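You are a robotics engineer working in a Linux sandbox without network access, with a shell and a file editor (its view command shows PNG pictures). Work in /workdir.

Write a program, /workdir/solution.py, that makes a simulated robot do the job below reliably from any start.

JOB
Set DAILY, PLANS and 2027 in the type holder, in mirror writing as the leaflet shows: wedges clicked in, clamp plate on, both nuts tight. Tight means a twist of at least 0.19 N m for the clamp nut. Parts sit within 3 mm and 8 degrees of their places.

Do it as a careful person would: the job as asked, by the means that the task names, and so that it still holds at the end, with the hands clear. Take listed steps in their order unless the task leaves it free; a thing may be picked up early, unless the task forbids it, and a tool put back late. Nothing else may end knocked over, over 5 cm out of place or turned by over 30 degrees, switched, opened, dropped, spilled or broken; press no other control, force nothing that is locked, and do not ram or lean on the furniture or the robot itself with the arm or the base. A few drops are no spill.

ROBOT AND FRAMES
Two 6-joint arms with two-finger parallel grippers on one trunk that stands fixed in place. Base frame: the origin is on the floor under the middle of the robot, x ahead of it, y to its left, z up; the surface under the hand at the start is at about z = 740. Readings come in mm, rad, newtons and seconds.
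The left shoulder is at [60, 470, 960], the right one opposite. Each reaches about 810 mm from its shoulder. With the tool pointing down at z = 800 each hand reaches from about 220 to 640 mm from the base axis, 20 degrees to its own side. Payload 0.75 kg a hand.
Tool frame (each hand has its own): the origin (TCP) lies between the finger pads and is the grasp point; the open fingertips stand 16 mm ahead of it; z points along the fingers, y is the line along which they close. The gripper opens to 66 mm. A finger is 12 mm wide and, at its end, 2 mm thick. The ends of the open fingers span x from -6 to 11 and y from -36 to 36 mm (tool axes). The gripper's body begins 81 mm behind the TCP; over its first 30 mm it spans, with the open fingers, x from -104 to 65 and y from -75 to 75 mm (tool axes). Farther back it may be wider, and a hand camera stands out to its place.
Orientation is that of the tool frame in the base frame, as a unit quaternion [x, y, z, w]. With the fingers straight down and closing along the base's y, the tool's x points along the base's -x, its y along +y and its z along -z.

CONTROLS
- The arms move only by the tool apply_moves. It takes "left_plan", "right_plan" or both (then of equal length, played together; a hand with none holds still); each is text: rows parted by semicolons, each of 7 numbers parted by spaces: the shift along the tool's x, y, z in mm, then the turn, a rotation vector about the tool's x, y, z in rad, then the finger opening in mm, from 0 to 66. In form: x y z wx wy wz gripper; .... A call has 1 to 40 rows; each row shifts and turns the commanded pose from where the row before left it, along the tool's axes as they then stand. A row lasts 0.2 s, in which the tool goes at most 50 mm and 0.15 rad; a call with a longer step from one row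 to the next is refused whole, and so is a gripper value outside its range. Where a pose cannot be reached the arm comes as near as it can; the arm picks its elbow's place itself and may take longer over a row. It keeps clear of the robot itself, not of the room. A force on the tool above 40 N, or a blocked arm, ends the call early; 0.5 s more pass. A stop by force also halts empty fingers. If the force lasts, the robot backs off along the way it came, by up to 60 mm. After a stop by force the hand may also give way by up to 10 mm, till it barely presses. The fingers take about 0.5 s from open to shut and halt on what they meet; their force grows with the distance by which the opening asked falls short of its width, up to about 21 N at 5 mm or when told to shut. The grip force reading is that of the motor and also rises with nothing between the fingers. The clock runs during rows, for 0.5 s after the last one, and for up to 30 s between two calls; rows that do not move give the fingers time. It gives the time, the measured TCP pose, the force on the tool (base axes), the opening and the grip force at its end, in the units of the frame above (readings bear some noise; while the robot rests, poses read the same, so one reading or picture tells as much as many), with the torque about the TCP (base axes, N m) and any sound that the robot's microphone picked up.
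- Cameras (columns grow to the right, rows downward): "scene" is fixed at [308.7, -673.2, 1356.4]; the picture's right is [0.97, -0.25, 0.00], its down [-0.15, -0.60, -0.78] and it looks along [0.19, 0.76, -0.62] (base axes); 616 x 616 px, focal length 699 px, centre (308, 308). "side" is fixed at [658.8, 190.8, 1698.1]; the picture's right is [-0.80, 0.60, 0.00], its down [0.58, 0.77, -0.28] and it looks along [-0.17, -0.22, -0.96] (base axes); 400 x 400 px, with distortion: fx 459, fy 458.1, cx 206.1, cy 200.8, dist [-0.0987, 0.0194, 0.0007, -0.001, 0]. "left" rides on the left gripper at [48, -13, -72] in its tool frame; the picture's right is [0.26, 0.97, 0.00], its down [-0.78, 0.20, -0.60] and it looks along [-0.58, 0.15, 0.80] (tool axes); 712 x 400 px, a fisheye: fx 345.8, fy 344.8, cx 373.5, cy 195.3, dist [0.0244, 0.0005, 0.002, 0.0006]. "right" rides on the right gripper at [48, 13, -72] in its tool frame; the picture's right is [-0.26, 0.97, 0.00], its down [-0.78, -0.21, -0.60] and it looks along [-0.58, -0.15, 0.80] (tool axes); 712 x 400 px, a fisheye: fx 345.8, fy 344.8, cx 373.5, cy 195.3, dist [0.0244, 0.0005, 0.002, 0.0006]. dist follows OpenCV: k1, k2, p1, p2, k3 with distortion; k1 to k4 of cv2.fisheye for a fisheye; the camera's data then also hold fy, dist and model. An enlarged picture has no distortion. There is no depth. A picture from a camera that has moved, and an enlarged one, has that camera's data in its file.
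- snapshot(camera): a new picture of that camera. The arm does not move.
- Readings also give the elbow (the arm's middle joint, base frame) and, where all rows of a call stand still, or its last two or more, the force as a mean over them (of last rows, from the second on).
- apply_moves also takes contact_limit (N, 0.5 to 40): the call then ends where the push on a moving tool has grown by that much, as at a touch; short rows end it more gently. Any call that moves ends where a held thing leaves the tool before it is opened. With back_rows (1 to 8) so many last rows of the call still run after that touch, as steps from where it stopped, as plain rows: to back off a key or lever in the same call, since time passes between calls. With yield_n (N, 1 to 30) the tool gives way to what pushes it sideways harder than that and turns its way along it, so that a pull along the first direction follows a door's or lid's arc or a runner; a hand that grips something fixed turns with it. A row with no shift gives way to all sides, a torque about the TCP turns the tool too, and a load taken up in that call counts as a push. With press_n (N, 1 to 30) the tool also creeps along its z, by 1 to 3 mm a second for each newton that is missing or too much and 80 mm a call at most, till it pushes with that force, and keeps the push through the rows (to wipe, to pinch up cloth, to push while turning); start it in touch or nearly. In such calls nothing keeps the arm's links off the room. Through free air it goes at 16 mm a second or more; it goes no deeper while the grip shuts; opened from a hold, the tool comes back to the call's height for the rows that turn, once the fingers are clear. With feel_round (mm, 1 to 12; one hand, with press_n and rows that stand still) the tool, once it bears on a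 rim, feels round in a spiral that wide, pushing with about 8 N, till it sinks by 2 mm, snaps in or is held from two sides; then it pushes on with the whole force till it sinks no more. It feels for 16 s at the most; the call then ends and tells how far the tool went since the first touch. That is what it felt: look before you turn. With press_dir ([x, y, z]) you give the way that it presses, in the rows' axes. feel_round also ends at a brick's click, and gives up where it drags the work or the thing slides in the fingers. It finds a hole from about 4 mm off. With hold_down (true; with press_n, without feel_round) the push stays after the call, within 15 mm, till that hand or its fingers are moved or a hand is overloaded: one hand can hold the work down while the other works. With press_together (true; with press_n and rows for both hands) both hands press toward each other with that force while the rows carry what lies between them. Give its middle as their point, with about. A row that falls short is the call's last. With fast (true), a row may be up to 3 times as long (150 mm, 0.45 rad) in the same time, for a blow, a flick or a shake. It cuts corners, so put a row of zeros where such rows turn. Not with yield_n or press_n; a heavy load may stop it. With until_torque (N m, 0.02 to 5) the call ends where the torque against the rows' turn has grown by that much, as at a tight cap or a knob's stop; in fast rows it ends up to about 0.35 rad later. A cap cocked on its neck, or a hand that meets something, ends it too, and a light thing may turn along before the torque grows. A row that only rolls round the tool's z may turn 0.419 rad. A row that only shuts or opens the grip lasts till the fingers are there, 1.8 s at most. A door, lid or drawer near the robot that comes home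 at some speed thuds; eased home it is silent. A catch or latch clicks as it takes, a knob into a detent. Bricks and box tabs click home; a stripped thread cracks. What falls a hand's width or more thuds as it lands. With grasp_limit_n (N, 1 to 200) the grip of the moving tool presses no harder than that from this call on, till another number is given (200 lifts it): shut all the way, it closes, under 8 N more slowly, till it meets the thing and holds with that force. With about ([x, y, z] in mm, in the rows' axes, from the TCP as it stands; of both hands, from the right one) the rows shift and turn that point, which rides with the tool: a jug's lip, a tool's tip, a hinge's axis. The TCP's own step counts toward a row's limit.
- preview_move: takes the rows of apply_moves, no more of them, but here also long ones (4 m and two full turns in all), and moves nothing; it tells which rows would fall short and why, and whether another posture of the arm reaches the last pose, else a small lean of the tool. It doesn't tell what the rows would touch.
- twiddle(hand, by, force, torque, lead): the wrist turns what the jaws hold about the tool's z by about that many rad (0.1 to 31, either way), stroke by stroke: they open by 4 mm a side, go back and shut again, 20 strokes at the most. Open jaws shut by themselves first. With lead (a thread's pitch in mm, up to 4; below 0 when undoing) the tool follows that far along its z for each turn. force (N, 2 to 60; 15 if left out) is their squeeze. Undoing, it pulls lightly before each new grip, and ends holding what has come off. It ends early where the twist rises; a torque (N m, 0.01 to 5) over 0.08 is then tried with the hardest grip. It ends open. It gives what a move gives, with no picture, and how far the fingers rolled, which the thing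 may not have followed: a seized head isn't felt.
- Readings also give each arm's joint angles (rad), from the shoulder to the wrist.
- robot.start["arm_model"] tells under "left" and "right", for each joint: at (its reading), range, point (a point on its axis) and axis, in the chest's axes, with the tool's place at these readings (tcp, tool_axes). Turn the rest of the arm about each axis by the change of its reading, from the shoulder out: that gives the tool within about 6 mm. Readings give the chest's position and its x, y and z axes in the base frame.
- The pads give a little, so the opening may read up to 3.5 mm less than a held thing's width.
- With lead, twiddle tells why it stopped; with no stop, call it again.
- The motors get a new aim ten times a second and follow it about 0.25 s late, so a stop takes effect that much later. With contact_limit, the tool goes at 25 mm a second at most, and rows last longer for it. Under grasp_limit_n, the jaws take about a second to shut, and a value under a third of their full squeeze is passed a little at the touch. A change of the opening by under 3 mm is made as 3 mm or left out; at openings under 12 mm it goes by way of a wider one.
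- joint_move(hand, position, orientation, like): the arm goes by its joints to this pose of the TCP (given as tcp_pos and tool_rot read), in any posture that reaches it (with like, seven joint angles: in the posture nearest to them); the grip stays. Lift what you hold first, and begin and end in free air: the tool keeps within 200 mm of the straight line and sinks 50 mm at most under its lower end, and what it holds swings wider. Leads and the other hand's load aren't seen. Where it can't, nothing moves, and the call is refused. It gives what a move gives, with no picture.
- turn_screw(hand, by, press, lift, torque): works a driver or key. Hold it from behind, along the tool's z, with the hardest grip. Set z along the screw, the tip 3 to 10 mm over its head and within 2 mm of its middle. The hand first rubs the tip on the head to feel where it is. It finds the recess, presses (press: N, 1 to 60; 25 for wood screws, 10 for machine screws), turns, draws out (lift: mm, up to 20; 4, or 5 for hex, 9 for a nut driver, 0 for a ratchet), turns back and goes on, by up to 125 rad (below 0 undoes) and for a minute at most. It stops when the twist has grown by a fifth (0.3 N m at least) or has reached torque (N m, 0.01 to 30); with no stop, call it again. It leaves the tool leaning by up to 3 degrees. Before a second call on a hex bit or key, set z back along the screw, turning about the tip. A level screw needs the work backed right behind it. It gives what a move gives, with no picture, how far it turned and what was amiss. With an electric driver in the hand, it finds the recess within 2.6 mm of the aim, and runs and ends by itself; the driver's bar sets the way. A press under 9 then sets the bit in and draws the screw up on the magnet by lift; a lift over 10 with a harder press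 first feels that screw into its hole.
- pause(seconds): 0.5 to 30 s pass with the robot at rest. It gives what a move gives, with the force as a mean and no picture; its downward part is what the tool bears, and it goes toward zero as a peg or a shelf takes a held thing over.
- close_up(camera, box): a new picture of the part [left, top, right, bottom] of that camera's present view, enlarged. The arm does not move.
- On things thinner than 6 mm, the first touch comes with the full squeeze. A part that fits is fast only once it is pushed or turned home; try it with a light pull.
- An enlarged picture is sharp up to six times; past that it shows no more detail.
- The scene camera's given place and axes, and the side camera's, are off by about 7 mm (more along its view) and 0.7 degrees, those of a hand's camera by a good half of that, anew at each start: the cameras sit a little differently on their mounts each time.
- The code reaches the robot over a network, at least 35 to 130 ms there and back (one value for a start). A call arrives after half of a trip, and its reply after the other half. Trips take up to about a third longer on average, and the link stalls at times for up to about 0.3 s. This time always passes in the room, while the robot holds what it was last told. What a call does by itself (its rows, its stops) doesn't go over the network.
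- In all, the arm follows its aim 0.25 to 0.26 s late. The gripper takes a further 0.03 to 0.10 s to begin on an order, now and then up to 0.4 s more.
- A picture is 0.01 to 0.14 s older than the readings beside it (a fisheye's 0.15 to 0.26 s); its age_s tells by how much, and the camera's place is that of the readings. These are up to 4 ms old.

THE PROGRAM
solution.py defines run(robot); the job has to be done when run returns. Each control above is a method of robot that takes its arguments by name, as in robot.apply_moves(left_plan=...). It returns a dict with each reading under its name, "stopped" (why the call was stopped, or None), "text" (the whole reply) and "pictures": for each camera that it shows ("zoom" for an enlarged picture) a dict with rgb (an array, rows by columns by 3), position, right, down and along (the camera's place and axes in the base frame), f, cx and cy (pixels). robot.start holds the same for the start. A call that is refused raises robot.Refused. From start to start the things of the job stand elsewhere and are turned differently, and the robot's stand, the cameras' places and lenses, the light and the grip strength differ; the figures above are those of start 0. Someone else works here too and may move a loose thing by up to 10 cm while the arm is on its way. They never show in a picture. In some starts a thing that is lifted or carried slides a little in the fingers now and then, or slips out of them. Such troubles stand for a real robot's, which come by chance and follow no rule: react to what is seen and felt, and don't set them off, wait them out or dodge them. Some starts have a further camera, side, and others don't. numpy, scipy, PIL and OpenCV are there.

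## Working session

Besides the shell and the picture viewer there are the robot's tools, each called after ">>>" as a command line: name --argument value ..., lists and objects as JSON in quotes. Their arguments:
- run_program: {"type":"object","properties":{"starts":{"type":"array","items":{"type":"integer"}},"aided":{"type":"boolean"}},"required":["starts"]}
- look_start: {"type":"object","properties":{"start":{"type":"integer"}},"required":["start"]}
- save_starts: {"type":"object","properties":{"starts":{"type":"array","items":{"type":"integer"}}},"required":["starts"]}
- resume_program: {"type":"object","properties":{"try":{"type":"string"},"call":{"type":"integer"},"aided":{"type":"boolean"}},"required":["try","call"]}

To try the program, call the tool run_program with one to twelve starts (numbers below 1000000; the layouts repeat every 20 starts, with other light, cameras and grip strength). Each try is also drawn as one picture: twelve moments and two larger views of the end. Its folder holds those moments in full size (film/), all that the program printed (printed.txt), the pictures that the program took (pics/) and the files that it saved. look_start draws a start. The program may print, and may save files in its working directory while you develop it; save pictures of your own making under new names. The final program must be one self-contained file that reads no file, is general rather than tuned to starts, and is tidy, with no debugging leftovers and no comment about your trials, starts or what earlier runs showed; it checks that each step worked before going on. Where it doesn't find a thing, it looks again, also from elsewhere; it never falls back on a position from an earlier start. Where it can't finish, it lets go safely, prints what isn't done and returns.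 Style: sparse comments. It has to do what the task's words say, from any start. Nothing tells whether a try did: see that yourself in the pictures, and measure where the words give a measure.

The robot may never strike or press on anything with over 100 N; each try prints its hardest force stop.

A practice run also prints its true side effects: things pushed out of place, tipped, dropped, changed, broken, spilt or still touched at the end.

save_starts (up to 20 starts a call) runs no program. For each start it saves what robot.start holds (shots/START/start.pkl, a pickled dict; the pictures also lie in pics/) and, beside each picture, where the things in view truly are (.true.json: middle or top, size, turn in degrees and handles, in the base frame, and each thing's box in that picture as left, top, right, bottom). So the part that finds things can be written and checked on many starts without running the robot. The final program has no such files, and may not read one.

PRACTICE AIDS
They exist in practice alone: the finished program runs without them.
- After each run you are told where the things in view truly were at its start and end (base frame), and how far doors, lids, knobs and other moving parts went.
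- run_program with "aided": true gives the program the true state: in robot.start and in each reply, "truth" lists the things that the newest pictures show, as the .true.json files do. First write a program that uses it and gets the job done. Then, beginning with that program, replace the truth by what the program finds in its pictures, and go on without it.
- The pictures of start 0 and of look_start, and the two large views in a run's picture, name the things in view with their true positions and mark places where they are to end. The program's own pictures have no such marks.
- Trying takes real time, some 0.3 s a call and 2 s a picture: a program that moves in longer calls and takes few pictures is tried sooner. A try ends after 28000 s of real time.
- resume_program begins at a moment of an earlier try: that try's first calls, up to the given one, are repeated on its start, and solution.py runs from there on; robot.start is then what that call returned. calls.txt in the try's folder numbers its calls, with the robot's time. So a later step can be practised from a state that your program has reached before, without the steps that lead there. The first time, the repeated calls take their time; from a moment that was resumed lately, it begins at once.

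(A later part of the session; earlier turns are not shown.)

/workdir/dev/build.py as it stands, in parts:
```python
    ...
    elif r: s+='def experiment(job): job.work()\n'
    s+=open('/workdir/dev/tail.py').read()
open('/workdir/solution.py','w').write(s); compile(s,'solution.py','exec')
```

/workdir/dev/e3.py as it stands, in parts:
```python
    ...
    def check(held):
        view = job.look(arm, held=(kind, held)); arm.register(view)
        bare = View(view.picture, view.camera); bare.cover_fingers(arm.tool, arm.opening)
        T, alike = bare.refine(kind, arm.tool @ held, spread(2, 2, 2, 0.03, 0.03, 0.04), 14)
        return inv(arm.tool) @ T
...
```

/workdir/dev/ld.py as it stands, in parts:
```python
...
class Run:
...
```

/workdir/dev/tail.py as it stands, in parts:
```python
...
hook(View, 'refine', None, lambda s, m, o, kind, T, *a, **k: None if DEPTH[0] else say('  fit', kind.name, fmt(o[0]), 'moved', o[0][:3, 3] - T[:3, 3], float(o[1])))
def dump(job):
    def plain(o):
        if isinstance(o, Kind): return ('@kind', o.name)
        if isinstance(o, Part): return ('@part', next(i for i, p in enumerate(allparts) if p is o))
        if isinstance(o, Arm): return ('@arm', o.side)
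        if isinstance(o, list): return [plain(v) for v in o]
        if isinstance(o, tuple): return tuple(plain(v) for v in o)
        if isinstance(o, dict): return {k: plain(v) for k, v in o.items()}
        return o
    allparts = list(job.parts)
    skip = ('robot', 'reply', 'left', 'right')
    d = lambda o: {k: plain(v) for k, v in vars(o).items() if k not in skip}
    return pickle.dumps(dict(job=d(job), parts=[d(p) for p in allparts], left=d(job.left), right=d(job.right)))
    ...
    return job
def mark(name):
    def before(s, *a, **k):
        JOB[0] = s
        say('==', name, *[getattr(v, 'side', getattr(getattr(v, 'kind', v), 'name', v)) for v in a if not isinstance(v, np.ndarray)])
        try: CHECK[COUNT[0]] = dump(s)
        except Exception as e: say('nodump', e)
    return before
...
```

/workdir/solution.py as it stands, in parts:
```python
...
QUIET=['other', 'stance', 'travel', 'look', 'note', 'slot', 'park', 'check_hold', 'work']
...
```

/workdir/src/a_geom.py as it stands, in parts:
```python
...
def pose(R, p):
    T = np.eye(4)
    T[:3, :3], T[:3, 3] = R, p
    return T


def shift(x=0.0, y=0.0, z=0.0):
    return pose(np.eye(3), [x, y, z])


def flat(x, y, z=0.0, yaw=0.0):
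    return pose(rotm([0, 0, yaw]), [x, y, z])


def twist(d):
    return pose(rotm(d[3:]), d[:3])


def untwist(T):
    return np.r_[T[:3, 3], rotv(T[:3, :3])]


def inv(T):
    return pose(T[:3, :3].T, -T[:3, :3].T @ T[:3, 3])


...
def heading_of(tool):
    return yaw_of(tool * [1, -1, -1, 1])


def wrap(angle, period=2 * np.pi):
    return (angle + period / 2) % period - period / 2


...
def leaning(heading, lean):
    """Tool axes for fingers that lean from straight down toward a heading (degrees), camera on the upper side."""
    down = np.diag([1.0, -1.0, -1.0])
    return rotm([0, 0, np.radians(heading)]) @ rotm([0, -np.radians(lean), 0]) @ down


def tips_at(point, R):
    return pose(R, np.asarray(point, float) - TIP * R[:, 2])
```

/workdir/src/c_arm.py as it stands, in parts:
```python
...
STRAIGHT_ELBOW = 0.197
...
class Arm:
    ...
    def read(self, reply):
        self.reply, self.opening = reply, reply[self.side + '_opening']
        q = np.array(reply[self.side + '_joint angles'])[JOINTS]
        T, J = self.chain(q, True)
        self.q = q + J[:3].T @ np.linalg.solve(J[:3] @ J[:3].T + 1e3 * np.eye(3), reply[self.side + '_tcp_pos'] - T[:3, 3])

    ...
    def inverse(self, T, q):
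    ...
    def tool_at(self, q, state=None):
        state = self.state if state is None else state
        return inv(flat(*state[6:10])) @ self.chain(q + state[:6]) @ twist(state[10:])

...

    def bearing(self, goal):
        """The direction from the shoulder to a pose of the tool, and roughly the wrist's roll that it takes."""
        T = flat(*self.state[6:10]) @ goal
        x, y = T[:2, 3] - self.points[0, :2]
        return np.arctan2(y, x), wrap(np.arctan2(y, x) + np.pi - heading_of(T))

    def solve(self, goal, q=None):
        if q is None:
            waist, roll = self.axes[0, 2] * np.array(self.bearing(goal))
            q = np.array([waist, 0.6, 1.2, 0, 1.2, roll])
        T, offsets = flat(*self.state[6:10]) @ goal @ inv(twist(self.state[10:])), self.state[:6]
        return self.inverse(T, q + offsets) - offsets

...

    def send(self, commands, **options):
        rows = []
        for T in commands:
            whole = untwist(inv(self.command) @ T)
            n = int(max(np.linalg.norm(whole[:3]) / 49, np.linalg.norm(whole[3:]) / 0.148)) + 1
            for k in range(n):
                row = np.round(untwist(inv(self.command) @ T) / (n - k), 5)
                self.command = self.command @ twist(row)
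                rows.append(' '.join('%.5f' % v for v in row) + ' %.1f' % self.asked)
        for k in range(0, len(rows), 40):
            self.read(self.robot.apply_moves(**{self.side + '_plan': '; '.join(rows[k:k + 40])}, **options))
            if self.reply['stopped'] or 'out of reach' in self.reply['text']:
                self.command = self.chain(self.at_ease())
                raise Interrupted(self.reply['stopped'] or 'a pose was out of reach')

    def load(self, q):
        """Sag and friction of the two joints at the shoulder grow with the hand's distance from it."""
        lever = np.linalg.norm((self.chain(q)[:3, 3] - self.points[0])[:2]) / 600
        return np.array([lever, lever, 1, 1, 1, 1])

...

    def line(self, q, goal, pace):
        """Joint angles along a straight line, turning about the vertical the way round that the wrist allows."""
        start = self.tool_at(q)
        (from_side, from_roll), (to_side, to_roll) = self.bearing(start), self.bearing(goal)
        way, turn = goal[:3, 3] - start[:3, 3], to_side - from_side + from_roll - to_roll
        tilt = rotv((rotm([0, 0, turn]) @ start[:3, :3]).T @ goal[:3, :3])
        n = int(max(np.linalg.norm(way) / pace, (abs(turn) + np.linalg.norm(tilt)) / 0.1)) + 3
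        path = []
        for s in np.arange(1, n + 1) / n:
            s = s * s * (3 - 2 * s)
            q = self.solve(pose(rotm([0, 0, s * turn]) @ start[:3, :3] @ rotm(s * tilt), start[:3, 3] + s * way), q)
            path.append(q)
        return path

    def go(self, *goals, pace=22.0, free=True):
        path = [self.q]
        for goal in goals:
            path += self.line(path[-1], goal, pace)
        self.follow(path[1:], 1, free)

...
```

View /workdir/start0/pics/000_scene.png

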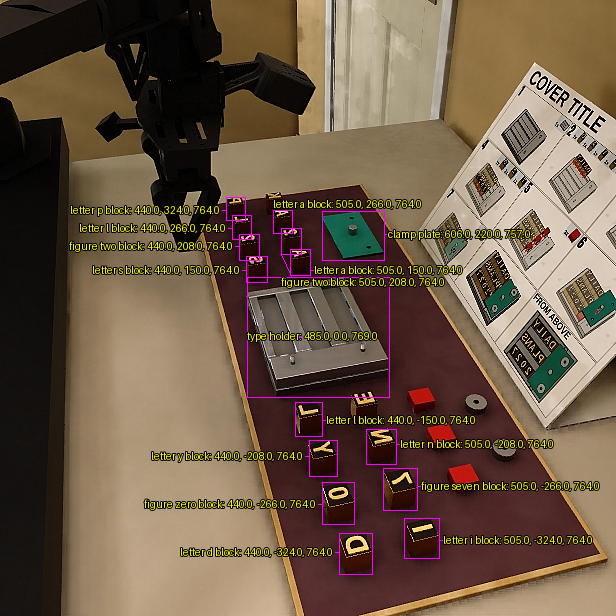

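```bash
cd /workdir && ls runs/012_start0 runs/012_start0/film | head -40; cat dev/ld.py dev/show.py dev/quiet.txt; sed -n 1,140p runs/012_start0/log.txt | cut -c1-220
```

```text
runs/012_start0:
calls.txt
film
film.png
log.pkl
log.txt
pics
printed.txt
solution.py

runs/012_start0/film:
00_0s.png
01_26s.png
02_66s.png
03_89s.png
04_120s.png
05_153s.png
06_217s.png
07_274s.png
08_339s.png
09_423s.png
10_582s.png
11_676s.png
import sys,pickle,time,glob,json,os
from PIL import Image
for _f in sorted(glob.glob('/workdir/src/*.py')): exec(compile(open(_f).read(),_f,'exec'))
np.set_printoptions(precision=1,suppress=True,linewidth=200,floatmode='fixed')
class Run:
    def __init__(s,name):
        s.dir=glob.glob('/workdir/runs/%s*'%name)[0]; D=pickle.load(open(s.dir+'/log.pkl','rb')); s.log,s.check=D['log'],D['check']
        fs=[f for f in sorted(glob.glob(s.dir+'/pics/*.png'),key=lambda f:int(os.path.basename(f).split('_')[0])) if not os.path.basename(f).startswith('000_')]
        cs=[e[1] for e in s.log if e[0]=='call' and e[2] in('snapshot','close_up')]
        s.file=dict(zip(cs[::-1],fs[::-1])); s.by={}
        for e in s.log: s.by.setdefault(e[0],{})[e[1]]=e
    def pic(s,c):
        f=s.file[c]; p=json.load(open(f[:-4]+'.json')); p['rgb']=np.array(Image.open(f).convert('RGB')); return p
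    def view(s,c,reg=True):
        L=s.by['look'][c][3]; R=s.by.get('reg',{}).get(c)
        v=View(s.pic(c),(R[3] if R and reg else L)['camera'].copy())
        if R: v.covered=np.unpackbits(R[3]['covered'])[:v.covered.size].reshape(v.covered.shape)
        else: v.cover_fingers(L['camera']@inv(L['mount']),L['opening'])
        return v
def draw(v,items=None,sc=1.0,mask=True):
    im=v.picture['rgb'].copy()
    if mask: im[cv2.morphologyEx(v.covered,cv2.MORPH_GRADIENT,np.ones((2,2),np.uint8))>0]=(0,0,255)
    im=cv2.resize(im,None,fx=sc,fy=sc,interpolation=cv2.INTER_CUBIC)
    if items is None: items=[(HOLDER.X[in_sight(HOLDER,v.camera[:3,3],HOLDER_BARS)],np.eye(4))]
    for X,T in items:
        for u in v.pixels(X,T):
            if np.abs(u).max()<3000: cv2.circle(im,tuple(int(round(a)) for a in ((u+.5)*sc-.5)*8),6,(0,255,0),-1,cv2.LINE_AA,3)
    return im
def sheet(ims,cols=2,out='/tmp/m.png'):
    h=max(i.shape[0] for i in ims); w=max(i.shape[1] for i in ims); W=np.zeros((h*-(-len(ims)//cols),w*cols,3),np.uint8)
    for k,i in enumerate(ims): W[k//cols*h:k//cols*h+i.shape[0],k%cols*w:k%cols*w+i.shape[1]]=i
    Image.fromarray(W).save(out)
# show.py RUN cols scale calls...   (negative scale: no overlay)
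exec(open('/workdir/dev/ld.py').read())
r=Run(sys.argv[1]); sc=float(sys.argv[3]); ims=[]
for c in map(int,sys.argv[4:]):
    if c in r.by.get('look',{}) and sc>0: im=draw(r.view(c),sc=sc)
    else: im=cv2.resize(r.pic(c)['rgb'],None,fx=abs(sc),fy=abs(sc),interpolation=cv2.INTER_AREA if abs(sc)<1 else cv2.INTER_CUBIC)
    cv2.putText(im,str(c),(4,18),0,0.6,(255,255,255),2); ims.append(im)
sheet(ims,int(sys.argv[2]))
other stance travel look note slot park check_hold work
   2 == take_bearings left
   3    mv r 23 tip [ -70.2 -291.0  140.7] err [-0.2 -1.0  0.7] dq [-1 -7  5 -3 -5 -5] 
   4    mv l 23 tip [ -7.6  30.0 169.0] err [ 2.4  0.0 -1.0] dq [-2  7 -9 -3  1  9] 
   5   look l  
   6    mv l 6 tip [ -1.3  13.8 102.4] err [-1.3 -1.2  2.4] dq [ 3 -5  1  1  0 -3] 
   7   look l [243, 20, 503, 280] [-0.1  0.4  0.1]
   7   cal left True [ 49.8 -17.6 -70.9]
   8   look l  [-0.1  0.4  0.1]
   8   reg l True 748 0.86 d [-9.0  1.8  4.4] [-0.3 -1.4  1.3]
   8 == survey left
   9    mv l 11 tip [-15.4 189.7 153.5] err [-3.4 -0.3  3.5] dq [  3 -15  12   1  -1  -2] 
  10   look l [173, 0, 573, 400] 
  10   det P [-41.2 327.8   1.1] -1 0.95; S [-41.4 153.0   1.3] 0 0.99; 2 [-41.3 210.3   2.2] -0 0.98; L [-41.6 268.3   1.4] -1 0.96; A [ 22.7 152.9   1.6] 0 0.99; 2 [ 23.0 210.0   1.9] -0 0.99; A [ 23.4 267.7   2.5] -0 
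  11    mv l 7 tip [-11.9 287.0 153.9] err [0.1 2.0 3.9] dq [-4 -8 -2 -5  9  4] 
  12   look l [173, 0, 573, 400] 
  12   det 2 [-38.9 212.7   0.8] 0 0.99; L [-38.6 269.7   2.5] -1 0.99; P [-38.4 326.9   3.4] -1 0.98; S [-38.9 156.2   0.1] 2 0.98; 2 [ 24.9 212.5   0.3] 0 0.99; A [ 25.2 269.4   1.7] 0 0.99; K [ 25.7 326.6   2.4] -0 0.
  13    mv l 9 tip [111.4 217.4 147.2] err [-3.6  2.4 -2.8] dq [ -3 -12  32   3 -10 -13] 
  14   look l [173, 0, 573, 400] [-0.2 -0.4  0.2]
  14   det K [ 23.2 324.1   1.4] -0 0.97; A [ 24.5 265.0   1.5] 2 0.98; A [ 26.1 149.8   0.9] 1 0.99
  14   det plate [125.4 220.6   0.3] 0 0.91
  14 == take_bearings right
  15    mv l 11 tip [-69.0 289.9 140.8] err [ 1.0 -0.1  0.8] dq [ 2  1 -7 -8  4  6] 
  16    mv r 15 tip [-12.3 -31.8 165.0] err [-2.3 -1.8 -5.0] dq [ 3  0 12 -8 -3  1] 
  17   look r  
  18    mv r 6 tip [  1.8 -14.6  98.3] err [ 1.8  0.4 -1.7] dq [ 0  4 -1  0 -9 -3] 
  19   look r [243, 20, 503, 280] 
  19   cal right True [ 47.0  10.3 -70.1]
  20   look r  
  20   reg r True 627 0.84 d [ 7.0 -7.5  3.5] [ 1.9  1.5 -0.2]
  20 == survey right
  21    mv r 10 tip [ -13.2 -190.9  152.7] err [-1.2 -0.9  2.7] dq [-1 -8  3 -1  5 -5] 
  22   look r [173, 0, 573, 400] 
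  22   det D [ -39.7 -324.9    1.6] -0 0.98; 0 [ -39.7 -267.6    1.8] -2 0.98; Y [ -39.6 -210.5    1.9] -0 0.98; L [ -39.6 -153.7    2.5] -1 0.99; I [  24.6 -325.8    0.6] -1 0.99; 7 [  24.3 -267.7    1.9] -1 0.99; N [  
  22   det wedge [  93.4 -153.6    3.4] 0 0.99
  23    mv r 7 tip [ -14.2 -285.4  151.8] err [-2.2 -0.4  1.8] dq [ 0 -9  6 -2  3  1] 
  24   look r [173, 0, 573, 400] 
  24   det D [ -37.3 -328.0    2.3] -0 0.98; 0 [ -37.3 -271.1    1.8] 0 0.99; Y [ -37.4 -214.2    1.2] 0 0.98; L [ -37.4 -157.9    1.8] 1 0.98; I [  26.5 -328.0    1.9] 0 0.99; 7 [  26.3 -271.0    2.6] -0 0.99; N [  26.1
  24   det wedge [  95.6 -214.1    1.8] 0 0.99; wedge [  96.5 -270.8    0.5] 1 0.99
  25    mv r 9 tip [ 112.6 -215.7  151.0] err [-2.4 -0.7  1.0] dq [ 0 -8 10  0  3  2] 
  26   look r [173, 0, 573, 400] [ 0.4  0.1 -0.0]
  26   det I [  26.2 -322.5    0.8] -1 0.99; E [  27.0 -151.6    1.1] -1 0.97; 7 [  26.8 -265.2    1.4] 0 0.99
  26   det wedge [  96.0 -265.2    3.5] -0 0.99; wedge [  96.3 -208.7    4.5] -0 0.99; wedge [  96.3 -152.0    2.9] 0 0.99
  26   det nut [ 154.7 -240.1    4.4] -0 1.00; nut [ 155.0 -171.5    3.4] -0 0.99
  26 == set_type 0 Y
  26 == pick right Y
  27    mv r 14 tip [ -36.6 -210.9   51.0] err [ 0.8  0.3 -0.1] dq [ 0  2 -3 -1  0  5] 
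  28   look r  
  28   det Y [ -40.5 -211.5    0.5] 0 0.99
  29    mv r 5 tip [ -40.4 -207.8   41.0] err [0.1 0.8 0.2] dq [ 3 -1  1  1 -5  6] 
  30    mv r 5 tip [ -38.8 -207.6   24.0] err [1.6 1.0 0.5] dq [  0   1  -1   9  -5 -12] 
  31    mv r 3 tip [ -41.2 -208.9   19.5] err [-0.3 -0.4  0.7] dq [ 0 -3  1 -5  1  2] 
  32   grip r 0 24.40 21.30
  32 == insert right Y 45.00 -14.60
  33    mv r 20 tip [ 42.1 -14.8  61.4] err [-2.9 -2.8 -9.5] dq [  0   2  24   0 -10   0] 
  34   look r  [-0.2  0.4  0.2]
  34   reg r True 411 0.78 d [ 0.6 -0.3  1.0] [-0.1  0.2 -0.2]
  34   fit Y [ 42.1 -18.1  42.7] [-0.7  0.9 -0.8] moved [-0.3 -0.2 -0.8] 0.98
  35    mv r 15 tip [ 44.7 -13.1  59.0] err [-1.1 -0.7 -9.2] dq [  0  21 -14  -2   9   7] 
  36    mv r 3 tip [ 43.3 -14.0  59.6] err [-2.9 -2.2 -8.1] dq [ 0 11  2 -1  8 -1] 
  37    mv r 3 tip [ 44.2 -12.9  64.5] err [-1.7 -0.6 -3.7] dq [1 5 1 0 4 0] 
  38    mv r 3 tip [ 44.3 -12.4  68.9] err [-0.5 -0.1  0.2] dq [ 0  0 -1  1  4 -2] 
  39    mv r 5 tip [ 45.5 -13.8  44.4] err [-0.4 -1.8 -2.7] dq [-1  3  1 -3  3 -2] 
  40    mv r 3 tip [ 46.4 -13.3  46.3] err [ 0.6 -1.5 -0.4] dq [-2  1 -3 -5  6  5] 
  41   look r  [-0.2  0.1  0.5]
  41   reg r True 392 0.74 d [ 0.1 -0.2 -0.3] [-0.0  0.2 -0.1]
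  41   fit Y [ 48.4 -16.1  25.8] [ 0.4 -6.1  0.3] moved [-0.0  0.0 -0.4] 0.98
  42    mv r 3 tip [ 46.1 -12.7  43.2] err [ 0.3 -0.8 -1.3] dq [-1 -1  6  1 -6 -5] 
  43    mv r 3 tip [ 46.0 -10.0  39.2] err [0.6 1.8 0.7] dq [  0   7 -16   2   8   0] C
  44    mv r 10 tip [ 41.4 -12.7  37.5] err [ 0.3 -0.8 -0.1] dq [-1 -1  2  0  0 -4] C
  45    mv r 15 tip [ 44.2 -11.3  34.0] err [0.4 0.2 1.4] dq [ 0  0 -5 -2  4  2] C
  46   look r  
  46   reg r True 365 0.74 d [0.4 0.1 0.4] [ 0.1  0.0 -0.1]
  46   fit Y [ 44.4 -14.2  14.3] [-1.0 -0.2 -0.2] moved [-0.0  0.0  0.1] 0.98
  47   grip r 34 34.60 0.20
  48    mv r 6 tip [ 44.3 -12.0  72.7] err [ 0.5 -0.3  5.1] dq [  0 -16  16  -3  -8  -5] 
  48 == set_type 0 L
  48 == close_row 0
  49    mv r 16 tip [ 41.7 -35.5  49.6] err [-1.1  1.0 -1.9] dq [ 2  4 -2  0  0  1] 
  50   look r  
  50   reg r True 474 0.81 d [ 0.5 -0.5 -0.4] [-0.2 -0.2 -0.0]
  51    mv r 3 tip [ 41.4 -36.0  42.6] err [-1.3  0.5  0.0] dq [ 0 -1  1  9  4 -7] 
  52    mv r 5 tip [ 41.8 -36.1  21.2] err [-0.9 -0.6 -3.3] dq [ 0  5 -1  1  2  1] 
  53    mv r 3 tip [ 41.2 -35.8  22.5] err [-1.3 -0.3 -2.1] dq [0 3 0 1 5 1] 
  54    mv r 20 tip [51.4 49.3 32.5] err [ 8.6 -2.8  9.0] dq [-13   0 -28   2  22  -3] 
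  55    mv r 4 tip [54.7 51.1 33.8] err [11.9 -7.5 10.3] dq [-18 -12  -9 -10  13   8] C
  56    mv r 10 tip [38.9 55.0 63.0] err [-3.8  5.8  1.5] dq [  9   6 -15   1   5   5] 
  56 == inspect_row right 0
  57   look r  
  57   reg r True 90 0.63 d [ 1.7 -0.9 -0.7] [-0.3 -0.1  0.0]
  57   fit Y [45.4 72.0 12.4] [-0.0  0.1 -0.1] moved [0.4 1.6 0.4] 0.02
  57 == pick right L
  58    mv r 20 tip [ -37.4 -154.7   53.5] err [0.0 0.2 1.8] dq [ 1 -7  7  3 -9 -2] 
  59   look r  
  59   det L [ -43.2 -151.6    2.9] -1 0.99
  60    mv r 6 tip [ -42.4 -146.8   43.9] err [0.6 1.9 1.0] dq [ 5 -2  0  0 -9  1] 
  61    mv r 3 tip [ -42.0 -147.4   44.2] err [1.0 1.2 1.5] dq [-1  0 -4  6  2 -2] 
  62    mv r 9 tip [ -42.8 -148.3   25.5] err [ 0.3  0.3 -0.4] dq [ 0  2 -1  4 -1 -3] 
  63    mv r 4 tip [ -45.2 -147.8   21.5] err [-2.0  0.8  0.5] dq [ 2 -1  1 -1  5  2] 
  64    mv r 3 tip [ -44.5 -147.7   20.4] err [-1.3  1.1 -0.8] dq [ 5  1  0 -5 -2 11] 
  65    mv r 3 tip [ -43.6 -147.2   20.7] err [-0.6  1.4 -0.1] dq [ 4  0 -1 -1 -2  4] 
  66    mv r 3 tip [ -41.7 -148.7   20.9] err [ 1.0 -0.5  0.2] dq [-3  0  1  7 -1 -7] 
  67    mv r 3 tip [ -44.0 -147.6   20.1] err [-1.1  0.8 -0.3] dq [ 4  0 -1 -8  0 11] 
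  68   grip r 0 24.40 20.90
  68 == insert right L 45.00 -12.60
  69    mv r 18 tip [ 41.0 -11.2  59.1] err [ -4.0  -2.6 -10.1] dq [ 0  8 15  1  1 -2] 
  70   look r  
  70   reg r True 395 0.74 d [-0.3 -0.3  0.2] [ 0.0  0.0 -0.1]
  70   fit L [ 40.3 -15.5  41.2] [-1.0  1.1 -0.5] moved [-0.1  0.2 -1.0] 0.97
  71    mv r 15 tip [ 47.4 -10.5  66.1] err [ 1.8 -1.1 -0.5] dq [ -3   6 -12  -3   9  -2] 
  72    mv r 3 tip [47.0 -9.9 66.1] err [ 1.2 -1.0  0.0] dq [-3  0  1  3 -1 -4] 
  73    mv r 5 tip [45.2 -8.9 45.6] err [-0.5  0.2  0.1] dq [ 2 -3  5 -3 -5  4] 
  74   look r  [-0.2  0.1 -0.8]
  74   reg r True 394 0.72 d [-0.1  0.3  0.5] [ 0.1  0.1 -0.0]
  74   fit L [ 47.2 -12.1  27.7] [ 0.2 -6.5 -0.1] moved [-0.0 -0.1 -0.2] 0.97
  75    mv r 3 tip [43.4 -9.5 39.6] err [-2.2 -0.9 -3.1] dq [ 0  4  0  2  9 -1] 
  76    mv r 3 tip [45.7 -7.9 45.1] err [0.4 0.1 2.2] dq [ 0  0 -9 -7 10  5] 
  77    mv r 3 tip [44.7 -8.4 43.3] err [-0.5 -0.2  0.5] dq [ 0 -1  0  0  3  0] 
  78    mv r 3 tip [42.8 -7.9 35.5] err [-2.5  0.9 -1.2] dq [ 2  3 -3  1  8  0] C
  79    mv r 3 tip [42.5 -9.4 37.3] err [ 1.0 -0.5  1.6] dq [  0  -8  11   0 -12  -3] C
  80    mv r 15 tip [ 44.6 -11.6  33.3] err [ 1.1 -2.7  2.4] dq [-4 -8  7 -4  4  5] C
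  81   look r  
  81   reg r True 370 0.74 d [0.2 0.2 0.2] [ 0.0 -0.0 -0.1]
  81   fit L [ 44.7 -15.2  14.9] [-0.4  0.1 -0.3] moved [-0.0 -0.1 -0.0] 0.98
  82   grip r 34 34.60 0.00
  83    mv r 6 tip [ 45.2 -12.0  70.2] err [ 0.7 -0.5  1.8] dq [-1  1 -9 -5  9  5] 
  83 == set_type 0 I
  83 == close_row 0
  84    mv r 16 tip [ 42.4 -36.3  54.2] err [-0.3  1.4  2.5] dq [ 2 -4  0 -2 -1  3] 
  85   look r  
  85   reg r True 470 0.82 d [ 0.1 -0.6 -0.2] [-0.1 -0.1  0.0]
  86    mv r 3 tip [ 41.1 -38.0  41.0] err [-1.6  0.0 -1.9] dq [ 0  1  3  9  1 -9] 
  87    mv r 3 tip [ 41.8 -38.7  40.5] err [-0.9 -1.2 -1.4] dq [ 0  1  0 -9  6 14] 
  88    mv r 6 tip [ 41.8 -37.6  23.2] err [-0.8 -0.9 -1.5] dq [ 0  2 -2 -7  7  9] 
  89    mv r 16 tip [43.9 23.0 17.6] err [ 1.3 -9.0 -6.1] dq [-10   1  10  -6  15   0] 
  90    mv r 7 tip [50.5 23.2 15.7] err [  7.9 -15.2  -8.0] dq [-23   5   7 -10  16   8] C
  91    mv r 10 tip [39.7 34.4 67.3] err [-3.0  5.4  5.6] dq [  8  -3 -10   1   6   0] 
  91 == inspect_row right 0
  92   look r  
  92   reg r True 148 0.62 d [ 0.7 -0.1 -0.6] [-0.1 -0.1 -0.0]
  92   fit Y [45.3 74.9 12.9] [-0.1  0.1 -0.1] moved [0.3 4.5 0.9] 0.15
```

View /workdir/runs/012_start0/film.png

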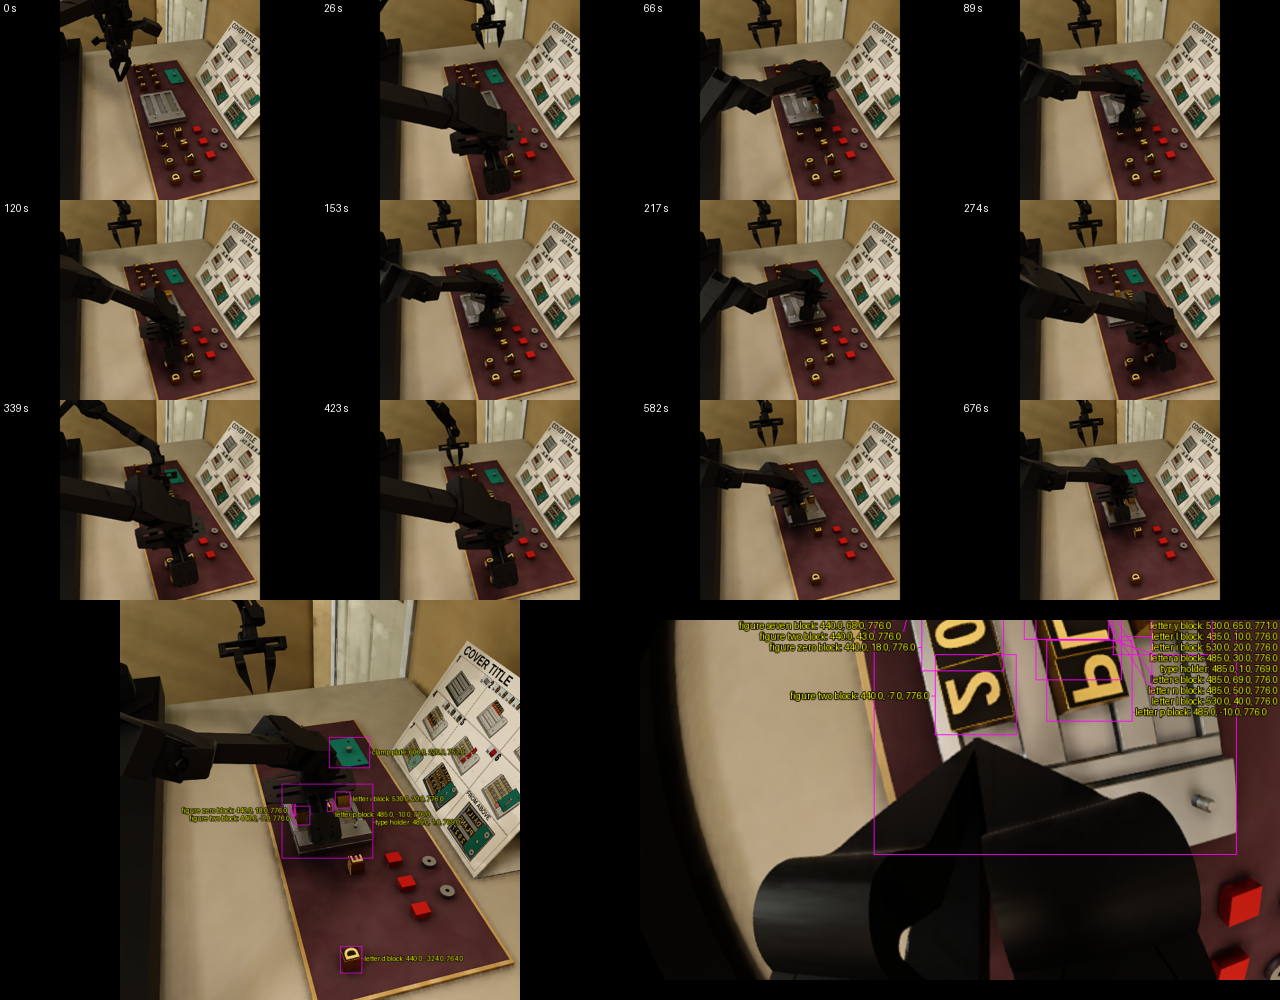

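```bash
cd /workdir && ls runs/00[2-5]*/pics | head -120; cat runs/012_start0/printed.txt | tail -5
```

```text
runs/002_start13/pics:
000_left.json
000_left.png
000_right.json
000_right.png
000_scene.json
000_scene.png
000_side.json
000_side.png
001_zoom.json
001_zoom.png
002_zoom.json
002_zoom.png
003_zoom.json
003_zoom.png
004_zoom.json
004_zoom.png
005_zoom.json
005_zoom.png
006_zoom.json
006_zoom.png
007_zoom.json
007_zoom.png

runs/003_start0/pics:
000_left.json
000_left.png
000_right.json
000_right.png
000_scene.json
000_scene.png
000_side.json
000_side.png
004_right.json
004_right.png
005_zoom.json
005_zoom.png
006_zoom.json
006_zoom.png
064_right.json
064_right.png
066_right.json
066_right.png
067_scene.json
067_scene.png

runs/004_start0/pics:
000_left.json
000_left.png
000_right.json
000_right.png
000_scene.json
000_scene.png
000_side.json
000_side.png
004_zoom.json
004_zoom.png
005_zoom.json
005_zoom.png
006_zoom.json
006_zoom.png
007_zoom.json
007_zoom.png
008_zoom.json
008_zoom.png
009_zoom.json
009_zoom.png
010_zoom.json
010_zoom.png
011_zoom.json
011_zoom.png
012_zoom.json
012_zoom.png
013_zoom.json
013_zoom.png
014_zoom.json
014_zoom.png
015_zoom.json
015_zoom.png
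016_zoom.json
016_zoom.png
017_zoom.json
017_zoom.png
018_zoom.json
018_zoom.png

runs/004_start15/pics:
000_left.json
000_left.png
000_right.json
000_right.png
000_scene.json
000_scene.png
000_side.json
000_side.png
003_zoom.json
003_zoom.png
004_zoom.json
004_zoom.png
006_zoom.json
006_zoom.png
007_zoom.json
007_zoom.png
008_zoom.json
008_zoom.png
009_zoom.json
009_zoom.png
010_zoom.json
010_zoom.png
011_zoom.json
011_zoom.png
012_zoom.json
012_zoom.png
013_zoom.json
013_zoom.png
014_zoom.json
014_zoom.png
015_zoom.json
015_zoom.png
016_zoom.json
calls 364 real 891 cpu 23
```

```bash
cd /workdir && cat dev/mont.py; python3 dev/mont.py /tmp/m.png 4 400 runs/002_start13/pics/00[1-7]_zoom.png
```

```text
import sys
from PIL import Image
# usage: mont.py out cols size files...
out,cols,size=sys.argv[1],int(sys.argv[2]),int(sys.argv[3]); fs=sys.argv[4:]
ims=[Image.open(f).convert('RGB') for f in fs]
ims=[m.resize((size,int(size*m.height/m.width)),Image.LANCZOS) for m in ims]
h=max(m.height for m in ims)
W=Image.new('RGB',(cols*size,h*((len(ims)+cols-1)//cols)))
for i,m in enumerate(ims): W.paste(m,(i%cols*size,i//cols*h))
W.save(out)
```

View /tmp/m.png

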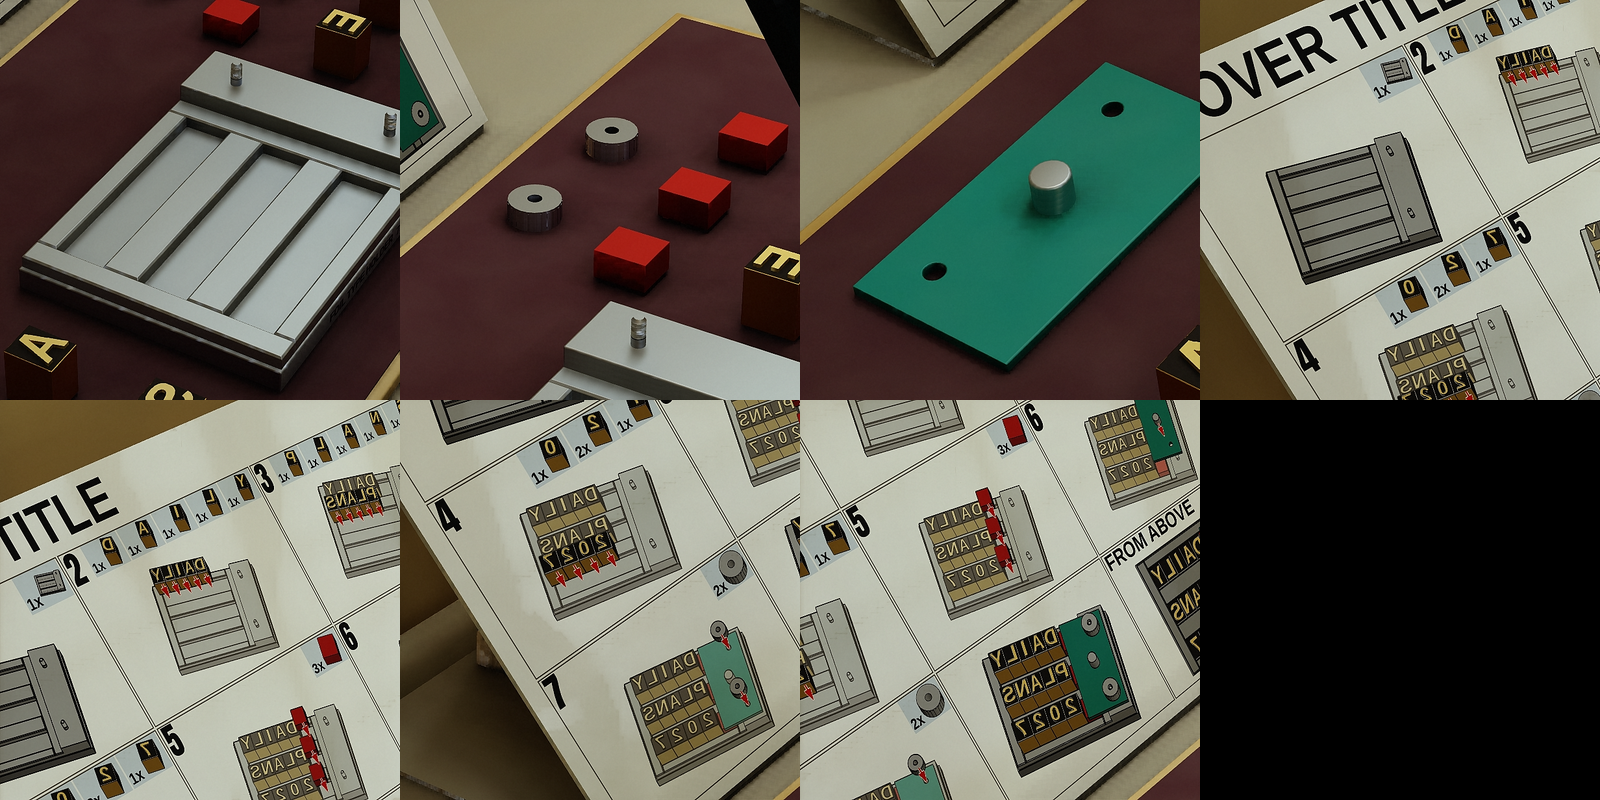

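```bash
cd /workdir && python3 - <<'EOF'
s=open('src/c_arm.py').read()
a=s.index("    def bearing(self, goal):"); b=s.index("    def send(self")
s=s[:a]+'''    def solve(self, goal, near=None):
        T, offsets = flat(*self.state[6:10]) @ goal @ inv(twist(self.state[10:])), self.state[:6]
        if near is not None:
            return self.inverse(T, near + offsets) - offsets
        x, y = (T[:3, 3] - 200 * T[:3, 2] - self.points[0])[:2]
        waist, roll = self.axes[0, 2] * (np.arctan2(y, x) + np.array([0, np.pi - heading_of(T)]))
        q = self.inverse(T, [waist, 0.6, 1.2, 0, 1.2, roll]) - offsets
        return np.r_[q[:5], wrap(q[5])]

    def room(self, goal):
        """How far the arm is from being stretched, from a joint's limit and from a straight wrist (rad)."""
        q = self.solve(goal)
        if np.abs(untwist(inv(goal) @ self.tool_at(q))).max() > 0.1:
            return -1.0
        limit = np.minimum(q - self.limits[:, 0], self.limits[:, 1] - q).min()
        return min(q[2] - STRAIGHT_ELBOW, 3 * limit + 0.25, q[4] + 0.2)

'''+s[b:]
a=s.index("    def line(self"); b=s.index("    def go(self")
s=s[:a]+'''    def line(self, q, goal, pace):
        """Joint angles that take the TCP along a straight line while the wrist's joints turn evenly."""
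        start, change = self.tool_at(q)[:3, 3], self.solve(goal) - q
        way = goal[:3, 3] - start
        n = int(max(np.linalg.norm(way) / pace, np.abs(change).max() / 0.1)) + 3
        shares = [s * s * (3 - 2 * s) for s in np.arange(1, n + 1) / n]
        return [self.solve(pose(self.tool_at(q + s * change)[:3, :3], start + s * way), q + s * change) for s in shares]

'''+s[b:]
open('src/c_arm.py','w').write(s)
EOF
cat > dev/off.py <<'EOF'
exec(open('/workdir/dev/ld.py').read())
import zlib, base64
RESUME=None; QUIET=[]
_t=open('/workdir/dev/tail.py').read()
exec(_t[_t.index('def dump(job)'):_t.index('def mark(name)')])
class Fake:
    def __init__(s,start): s.start=start
def offline(run,call):
    r=Run(run); c=max(k for k,e in r.by['call'].items() if k<=call and 'left_opening' in e[4])
    return r,load(r.check[call],Fake(r.by['call'][c][4]))
EOF
cat > /tmp/t.py <<'EOF'
exec(open('/workdir/dev/off.py').read())
r,job=offline('012',26)
arm=job.left; part=next(p for p in job.parts if p.kind.name=='plate')
np.set_printoptions(precision=2)
final=flat(0,-56.7,28,-np.pi/2)
for lean in (22,26,30,33):
  for h in (15,22,30,45,50,55,60,65,70):
    local=tips_at([2,0,9],leaning(h,lean))
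    print(lean,h,'pick %.2f'%arm.room(part.pose@local),'up %.2f'%arm.room(shift(z=60)@part.pose@local),'place %.2f %.2f'%(arm.room(final@local),arm.room(shift(z=40)@final@local)),arm.solve(part.pose@local),arm.solve(final@local))
EOF
python3 /tmp/t.py
```

```text
22 15 pick 0.93 up 0.90 place -0.00 -1.00 [ 0.51  0.93  1.12 -0.36  0.88 -2.12] [0.83 1.31 0.26 0.18 1.25 2.67]
22 22 pick 0.87 up 0.84 place 0.23 0.11 [ 0.52  0.96  1.06 -0.38  0.95 -1.99] [0.85 1.22 0.43 0.14 1.15 2.80]
22 30 pick 0.79 up 0.76 place 0.30 0.22 [ 0.54  0.99  0.99 -0.40  1.04 -1.86] [0.87 1.19 0.49 0.07 1.10 2.97]
22 45 pick 0.59 up 0.56 place 0.30 0.22 [ 0.55  1.09  0.79 -0.40  1.23 -1.64] [ 0.90  1.19  0.49 -0.05  1.10 -2.97]
22 50 pick 0.51 up 0.47 place 0.26 0.17 [ 0.55  1.13  0.71 -0.39  1.31 -1.57] [ 0.91  1.21  0.46 -0.09  1.12 -2.87]
22 55 pick 0.36 up 0.36 place 0.21 0.05 [ 0.55  1.18  0.60 -0.39  1.39 -1.51] [ 0.92  1.24  0.40 -0.13  1.16 -2.76]
22 60 pick 0.15 up 0.18 place 0.02 -1.00 [ 0.55  1.25  0.46 -0.38  1.48 -1.46] [ 0.93  1.30  0.28 -0.16  1.24 -2.67]
22 65 pick -1.00 up -1.00 place -1.00 -1.00 [ 0.55  1.33  0.31 -0.37  1.59 -1.41] [ 0.94  1.34  0.22 -0.19  1.30 -2.58]
22 70 pick -1.00 up -1.00 place -1.00 -1.00 [ 0.55  1.58  0.22 -0.38  1.89 -1.44] [ 0.95  1.42  0.22 -0.22  1.41 -2.50]
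26 15 pick 0.99 up 0.98 place 0.42 0.37 [ 0.53  0.90  1.19 -0.46  0.81 -2.02] [0.82 1.14 0.61 0.24 1.01 2.60]
26 22 pick 0.93 up 0.91 place 0.48 0.44 [ 0.55  0.94  1.12 -0.48  0.90 -1.90] [0.84 1.11 0.68 0.18 0.95 2.76]
26 30 pick 0.84 up 0.82 place 0.52 0.49 [ 0.56  0.98  1.04 -0.49  1.00 -1.78] [0.86 1.09 0.72 0.10 0.91 2.95]
26 45 pick 0.62 up 0.60 place 0.52 0.49 [ 0.57  1.09  0.82 -0.48  1.22 -1.58] [ 0.90  1.09  0.72 -0.08  0.90 -2.95]
26 50 pick 0.51 up 0.50 place 0.50 0.46 [ 0.57  1.13  0.72 -0.47  1.30 -1.52] [ 0.92  1.10  0.70 -0.13  0.93 -2.83]
26 55 pick 0.34 up 0.37 place 0.47 0.43 [ 0.57  1.19  0.60 -0.46  1.39 -1.47] [ 0.93  1.12  0.66 -0.18  0.96 -2.71]
26 60 pick 0.08 up 0.17 place 0.42 0.37 [ 0.57  1.28  0.43 -0.45  1.51 -1.44] [ 0.94  1.14  0.62 -0.22  1.00 -2.60]
26 65 pick -1.00 up -1.00 place 0.35 0.30 [ 0.57  1.42  0.22 -0.44  1.67 -1.42] [ 0.96  1.17  0.55 -0.26  1.06 -2.50]
26 70 pick -1.00 up -1.00 place 0.24 0.16 [ 0.57  1.63  0.22 -0.47  1.97 -1.48] [ 0.97  1.23  0.44 -0.29  1.14 -2.41]
30 15 pick 0.95 up 1.04 place 0.58 0.55 [ 0.55  0.89  1.25 -0.59  0.75 -1.90] [0.81 1.07 0.78 0.31 0.86 2.53]
30 22 pick 0.98 up 0.97 place 0.63 0.61 [ 0.57  0.92  1.18 -0.59  0.85 -1.79] [0.83 1.04 0.83 0.24 0.80 2.70]
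30 30 pick 0.88 up 0.87 place 0.65 0.61 [ 0.58  0.97  1.08 -0.59  0.97 -1.69] [0.86 1.03 0.87 0.13 0.75 2.92]
30 45 pick 0.64 up 0.63 place 0.65 0.61 [ 0.59  1.09  0.84 -0.56  1.21 -1.52] [ 0.91  1.03  0.87 -0.10  0.75 -2.92]
30 50 pick 0.49 up 0.52 place 0.65 0.63 [ 0.60  1.14  0.73 -0.54  1.30 -1.48] [ 0.92  1.04  0.85 -0.18  0.77 -2.78]
30 55 pick 0.29 up 0.38 place 0.62 0.60 [ 0.60  1.21  0.60 -0.53  1.40 -1.44] [ 0.94  1.05  0.82 -0.24  0.81 -2.65]
30 60 pick -0.02 up 0.14 place 0.58 0.56 [ 0.60  1.31  0.39 -0.52  1.53 -1.42] [ 0.95  1.07  0.78 -0.29  0.86 -2.53]
30 65 pick -1.00 up -1.00 place 0.53 0.50 [ 0.59  1.30  0.38 -0.49  1.61 -1.35] [ 0.97  1.10  0.72 -0.34  0.92 -2.42]
30 70 pick -1.00 up -1.00 place 0.45 0.42 [ 0.59  1.67  0.22 -0.58  2.11 -1.58] [ 0.98  1.14  0.65 -0.37  0.98 -2.32]
33 15 pick 0.92 up 1.02 place 0.67 0.65 [ 0.56  0.88  1.29 -0.69  0.72 -1.80] [0.80 1.04 0.87 0.38 0.77 2.46]
33 22 pick 1.02 up 1.01 place 0.73 0.71 [ 0.58  0.92  1.21 -0.68  0.83 -1.71] [0.83 1.01 0.92 0.29 0.70 2.64]
33 30 pick 0.91 up 0.91 place 0.75 0.69 [ 0.60  0.97  1.11 -0.66  0.95 -1.62] [0.86 0.99 0.96 0.16 0.64 2.89]
33 45 pick 0.64 up 0.65 place 0.74 0.69 [ 0.61  1.09  0.85 -0.61  1.21 -1.48] [ 0.91  0.99  0.96 -0.14  0.64 -2.89]
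33 50 pick 0.47 up 0.53 place 0.74 0.73 [ 0.61  1.15  0.74 -0.60  1.30 -1.44] [ 0.93  1.00  0.94 -0.22  0.67 -2.73]
33 55 pick 0.25 up 0.38 place 0.71 0.70 [ 0.61  1.22  0.59 -0.58  1.41 -1.41] [ 0.95  1.02  0.91 -0.30  0.71 -2.59]
33 60 pick -0.12 up 0.10 place 0.67 0.66 [ 0.61  1.35  0.34 -0.57  1.56 -1.41] [ 0.96  1.04  0.87 -0.36  0.76 -2.46]
33 65 pick -1.00 up -1.00 place 0.62 0.60 [ 0.61  1.62  0.22 -0.58  1.87 -1.51] [ 0.98  1.06  0.82 -0.41  0.83 -2.35]
33 70 pick -1.00 up -1.00 place 0.55 0.53 [ 0.61  2.64  0.22 -2.05  2.57  2.92] [ 0.99  1.10  0.75 -0.45  0.90 -2.25]
```

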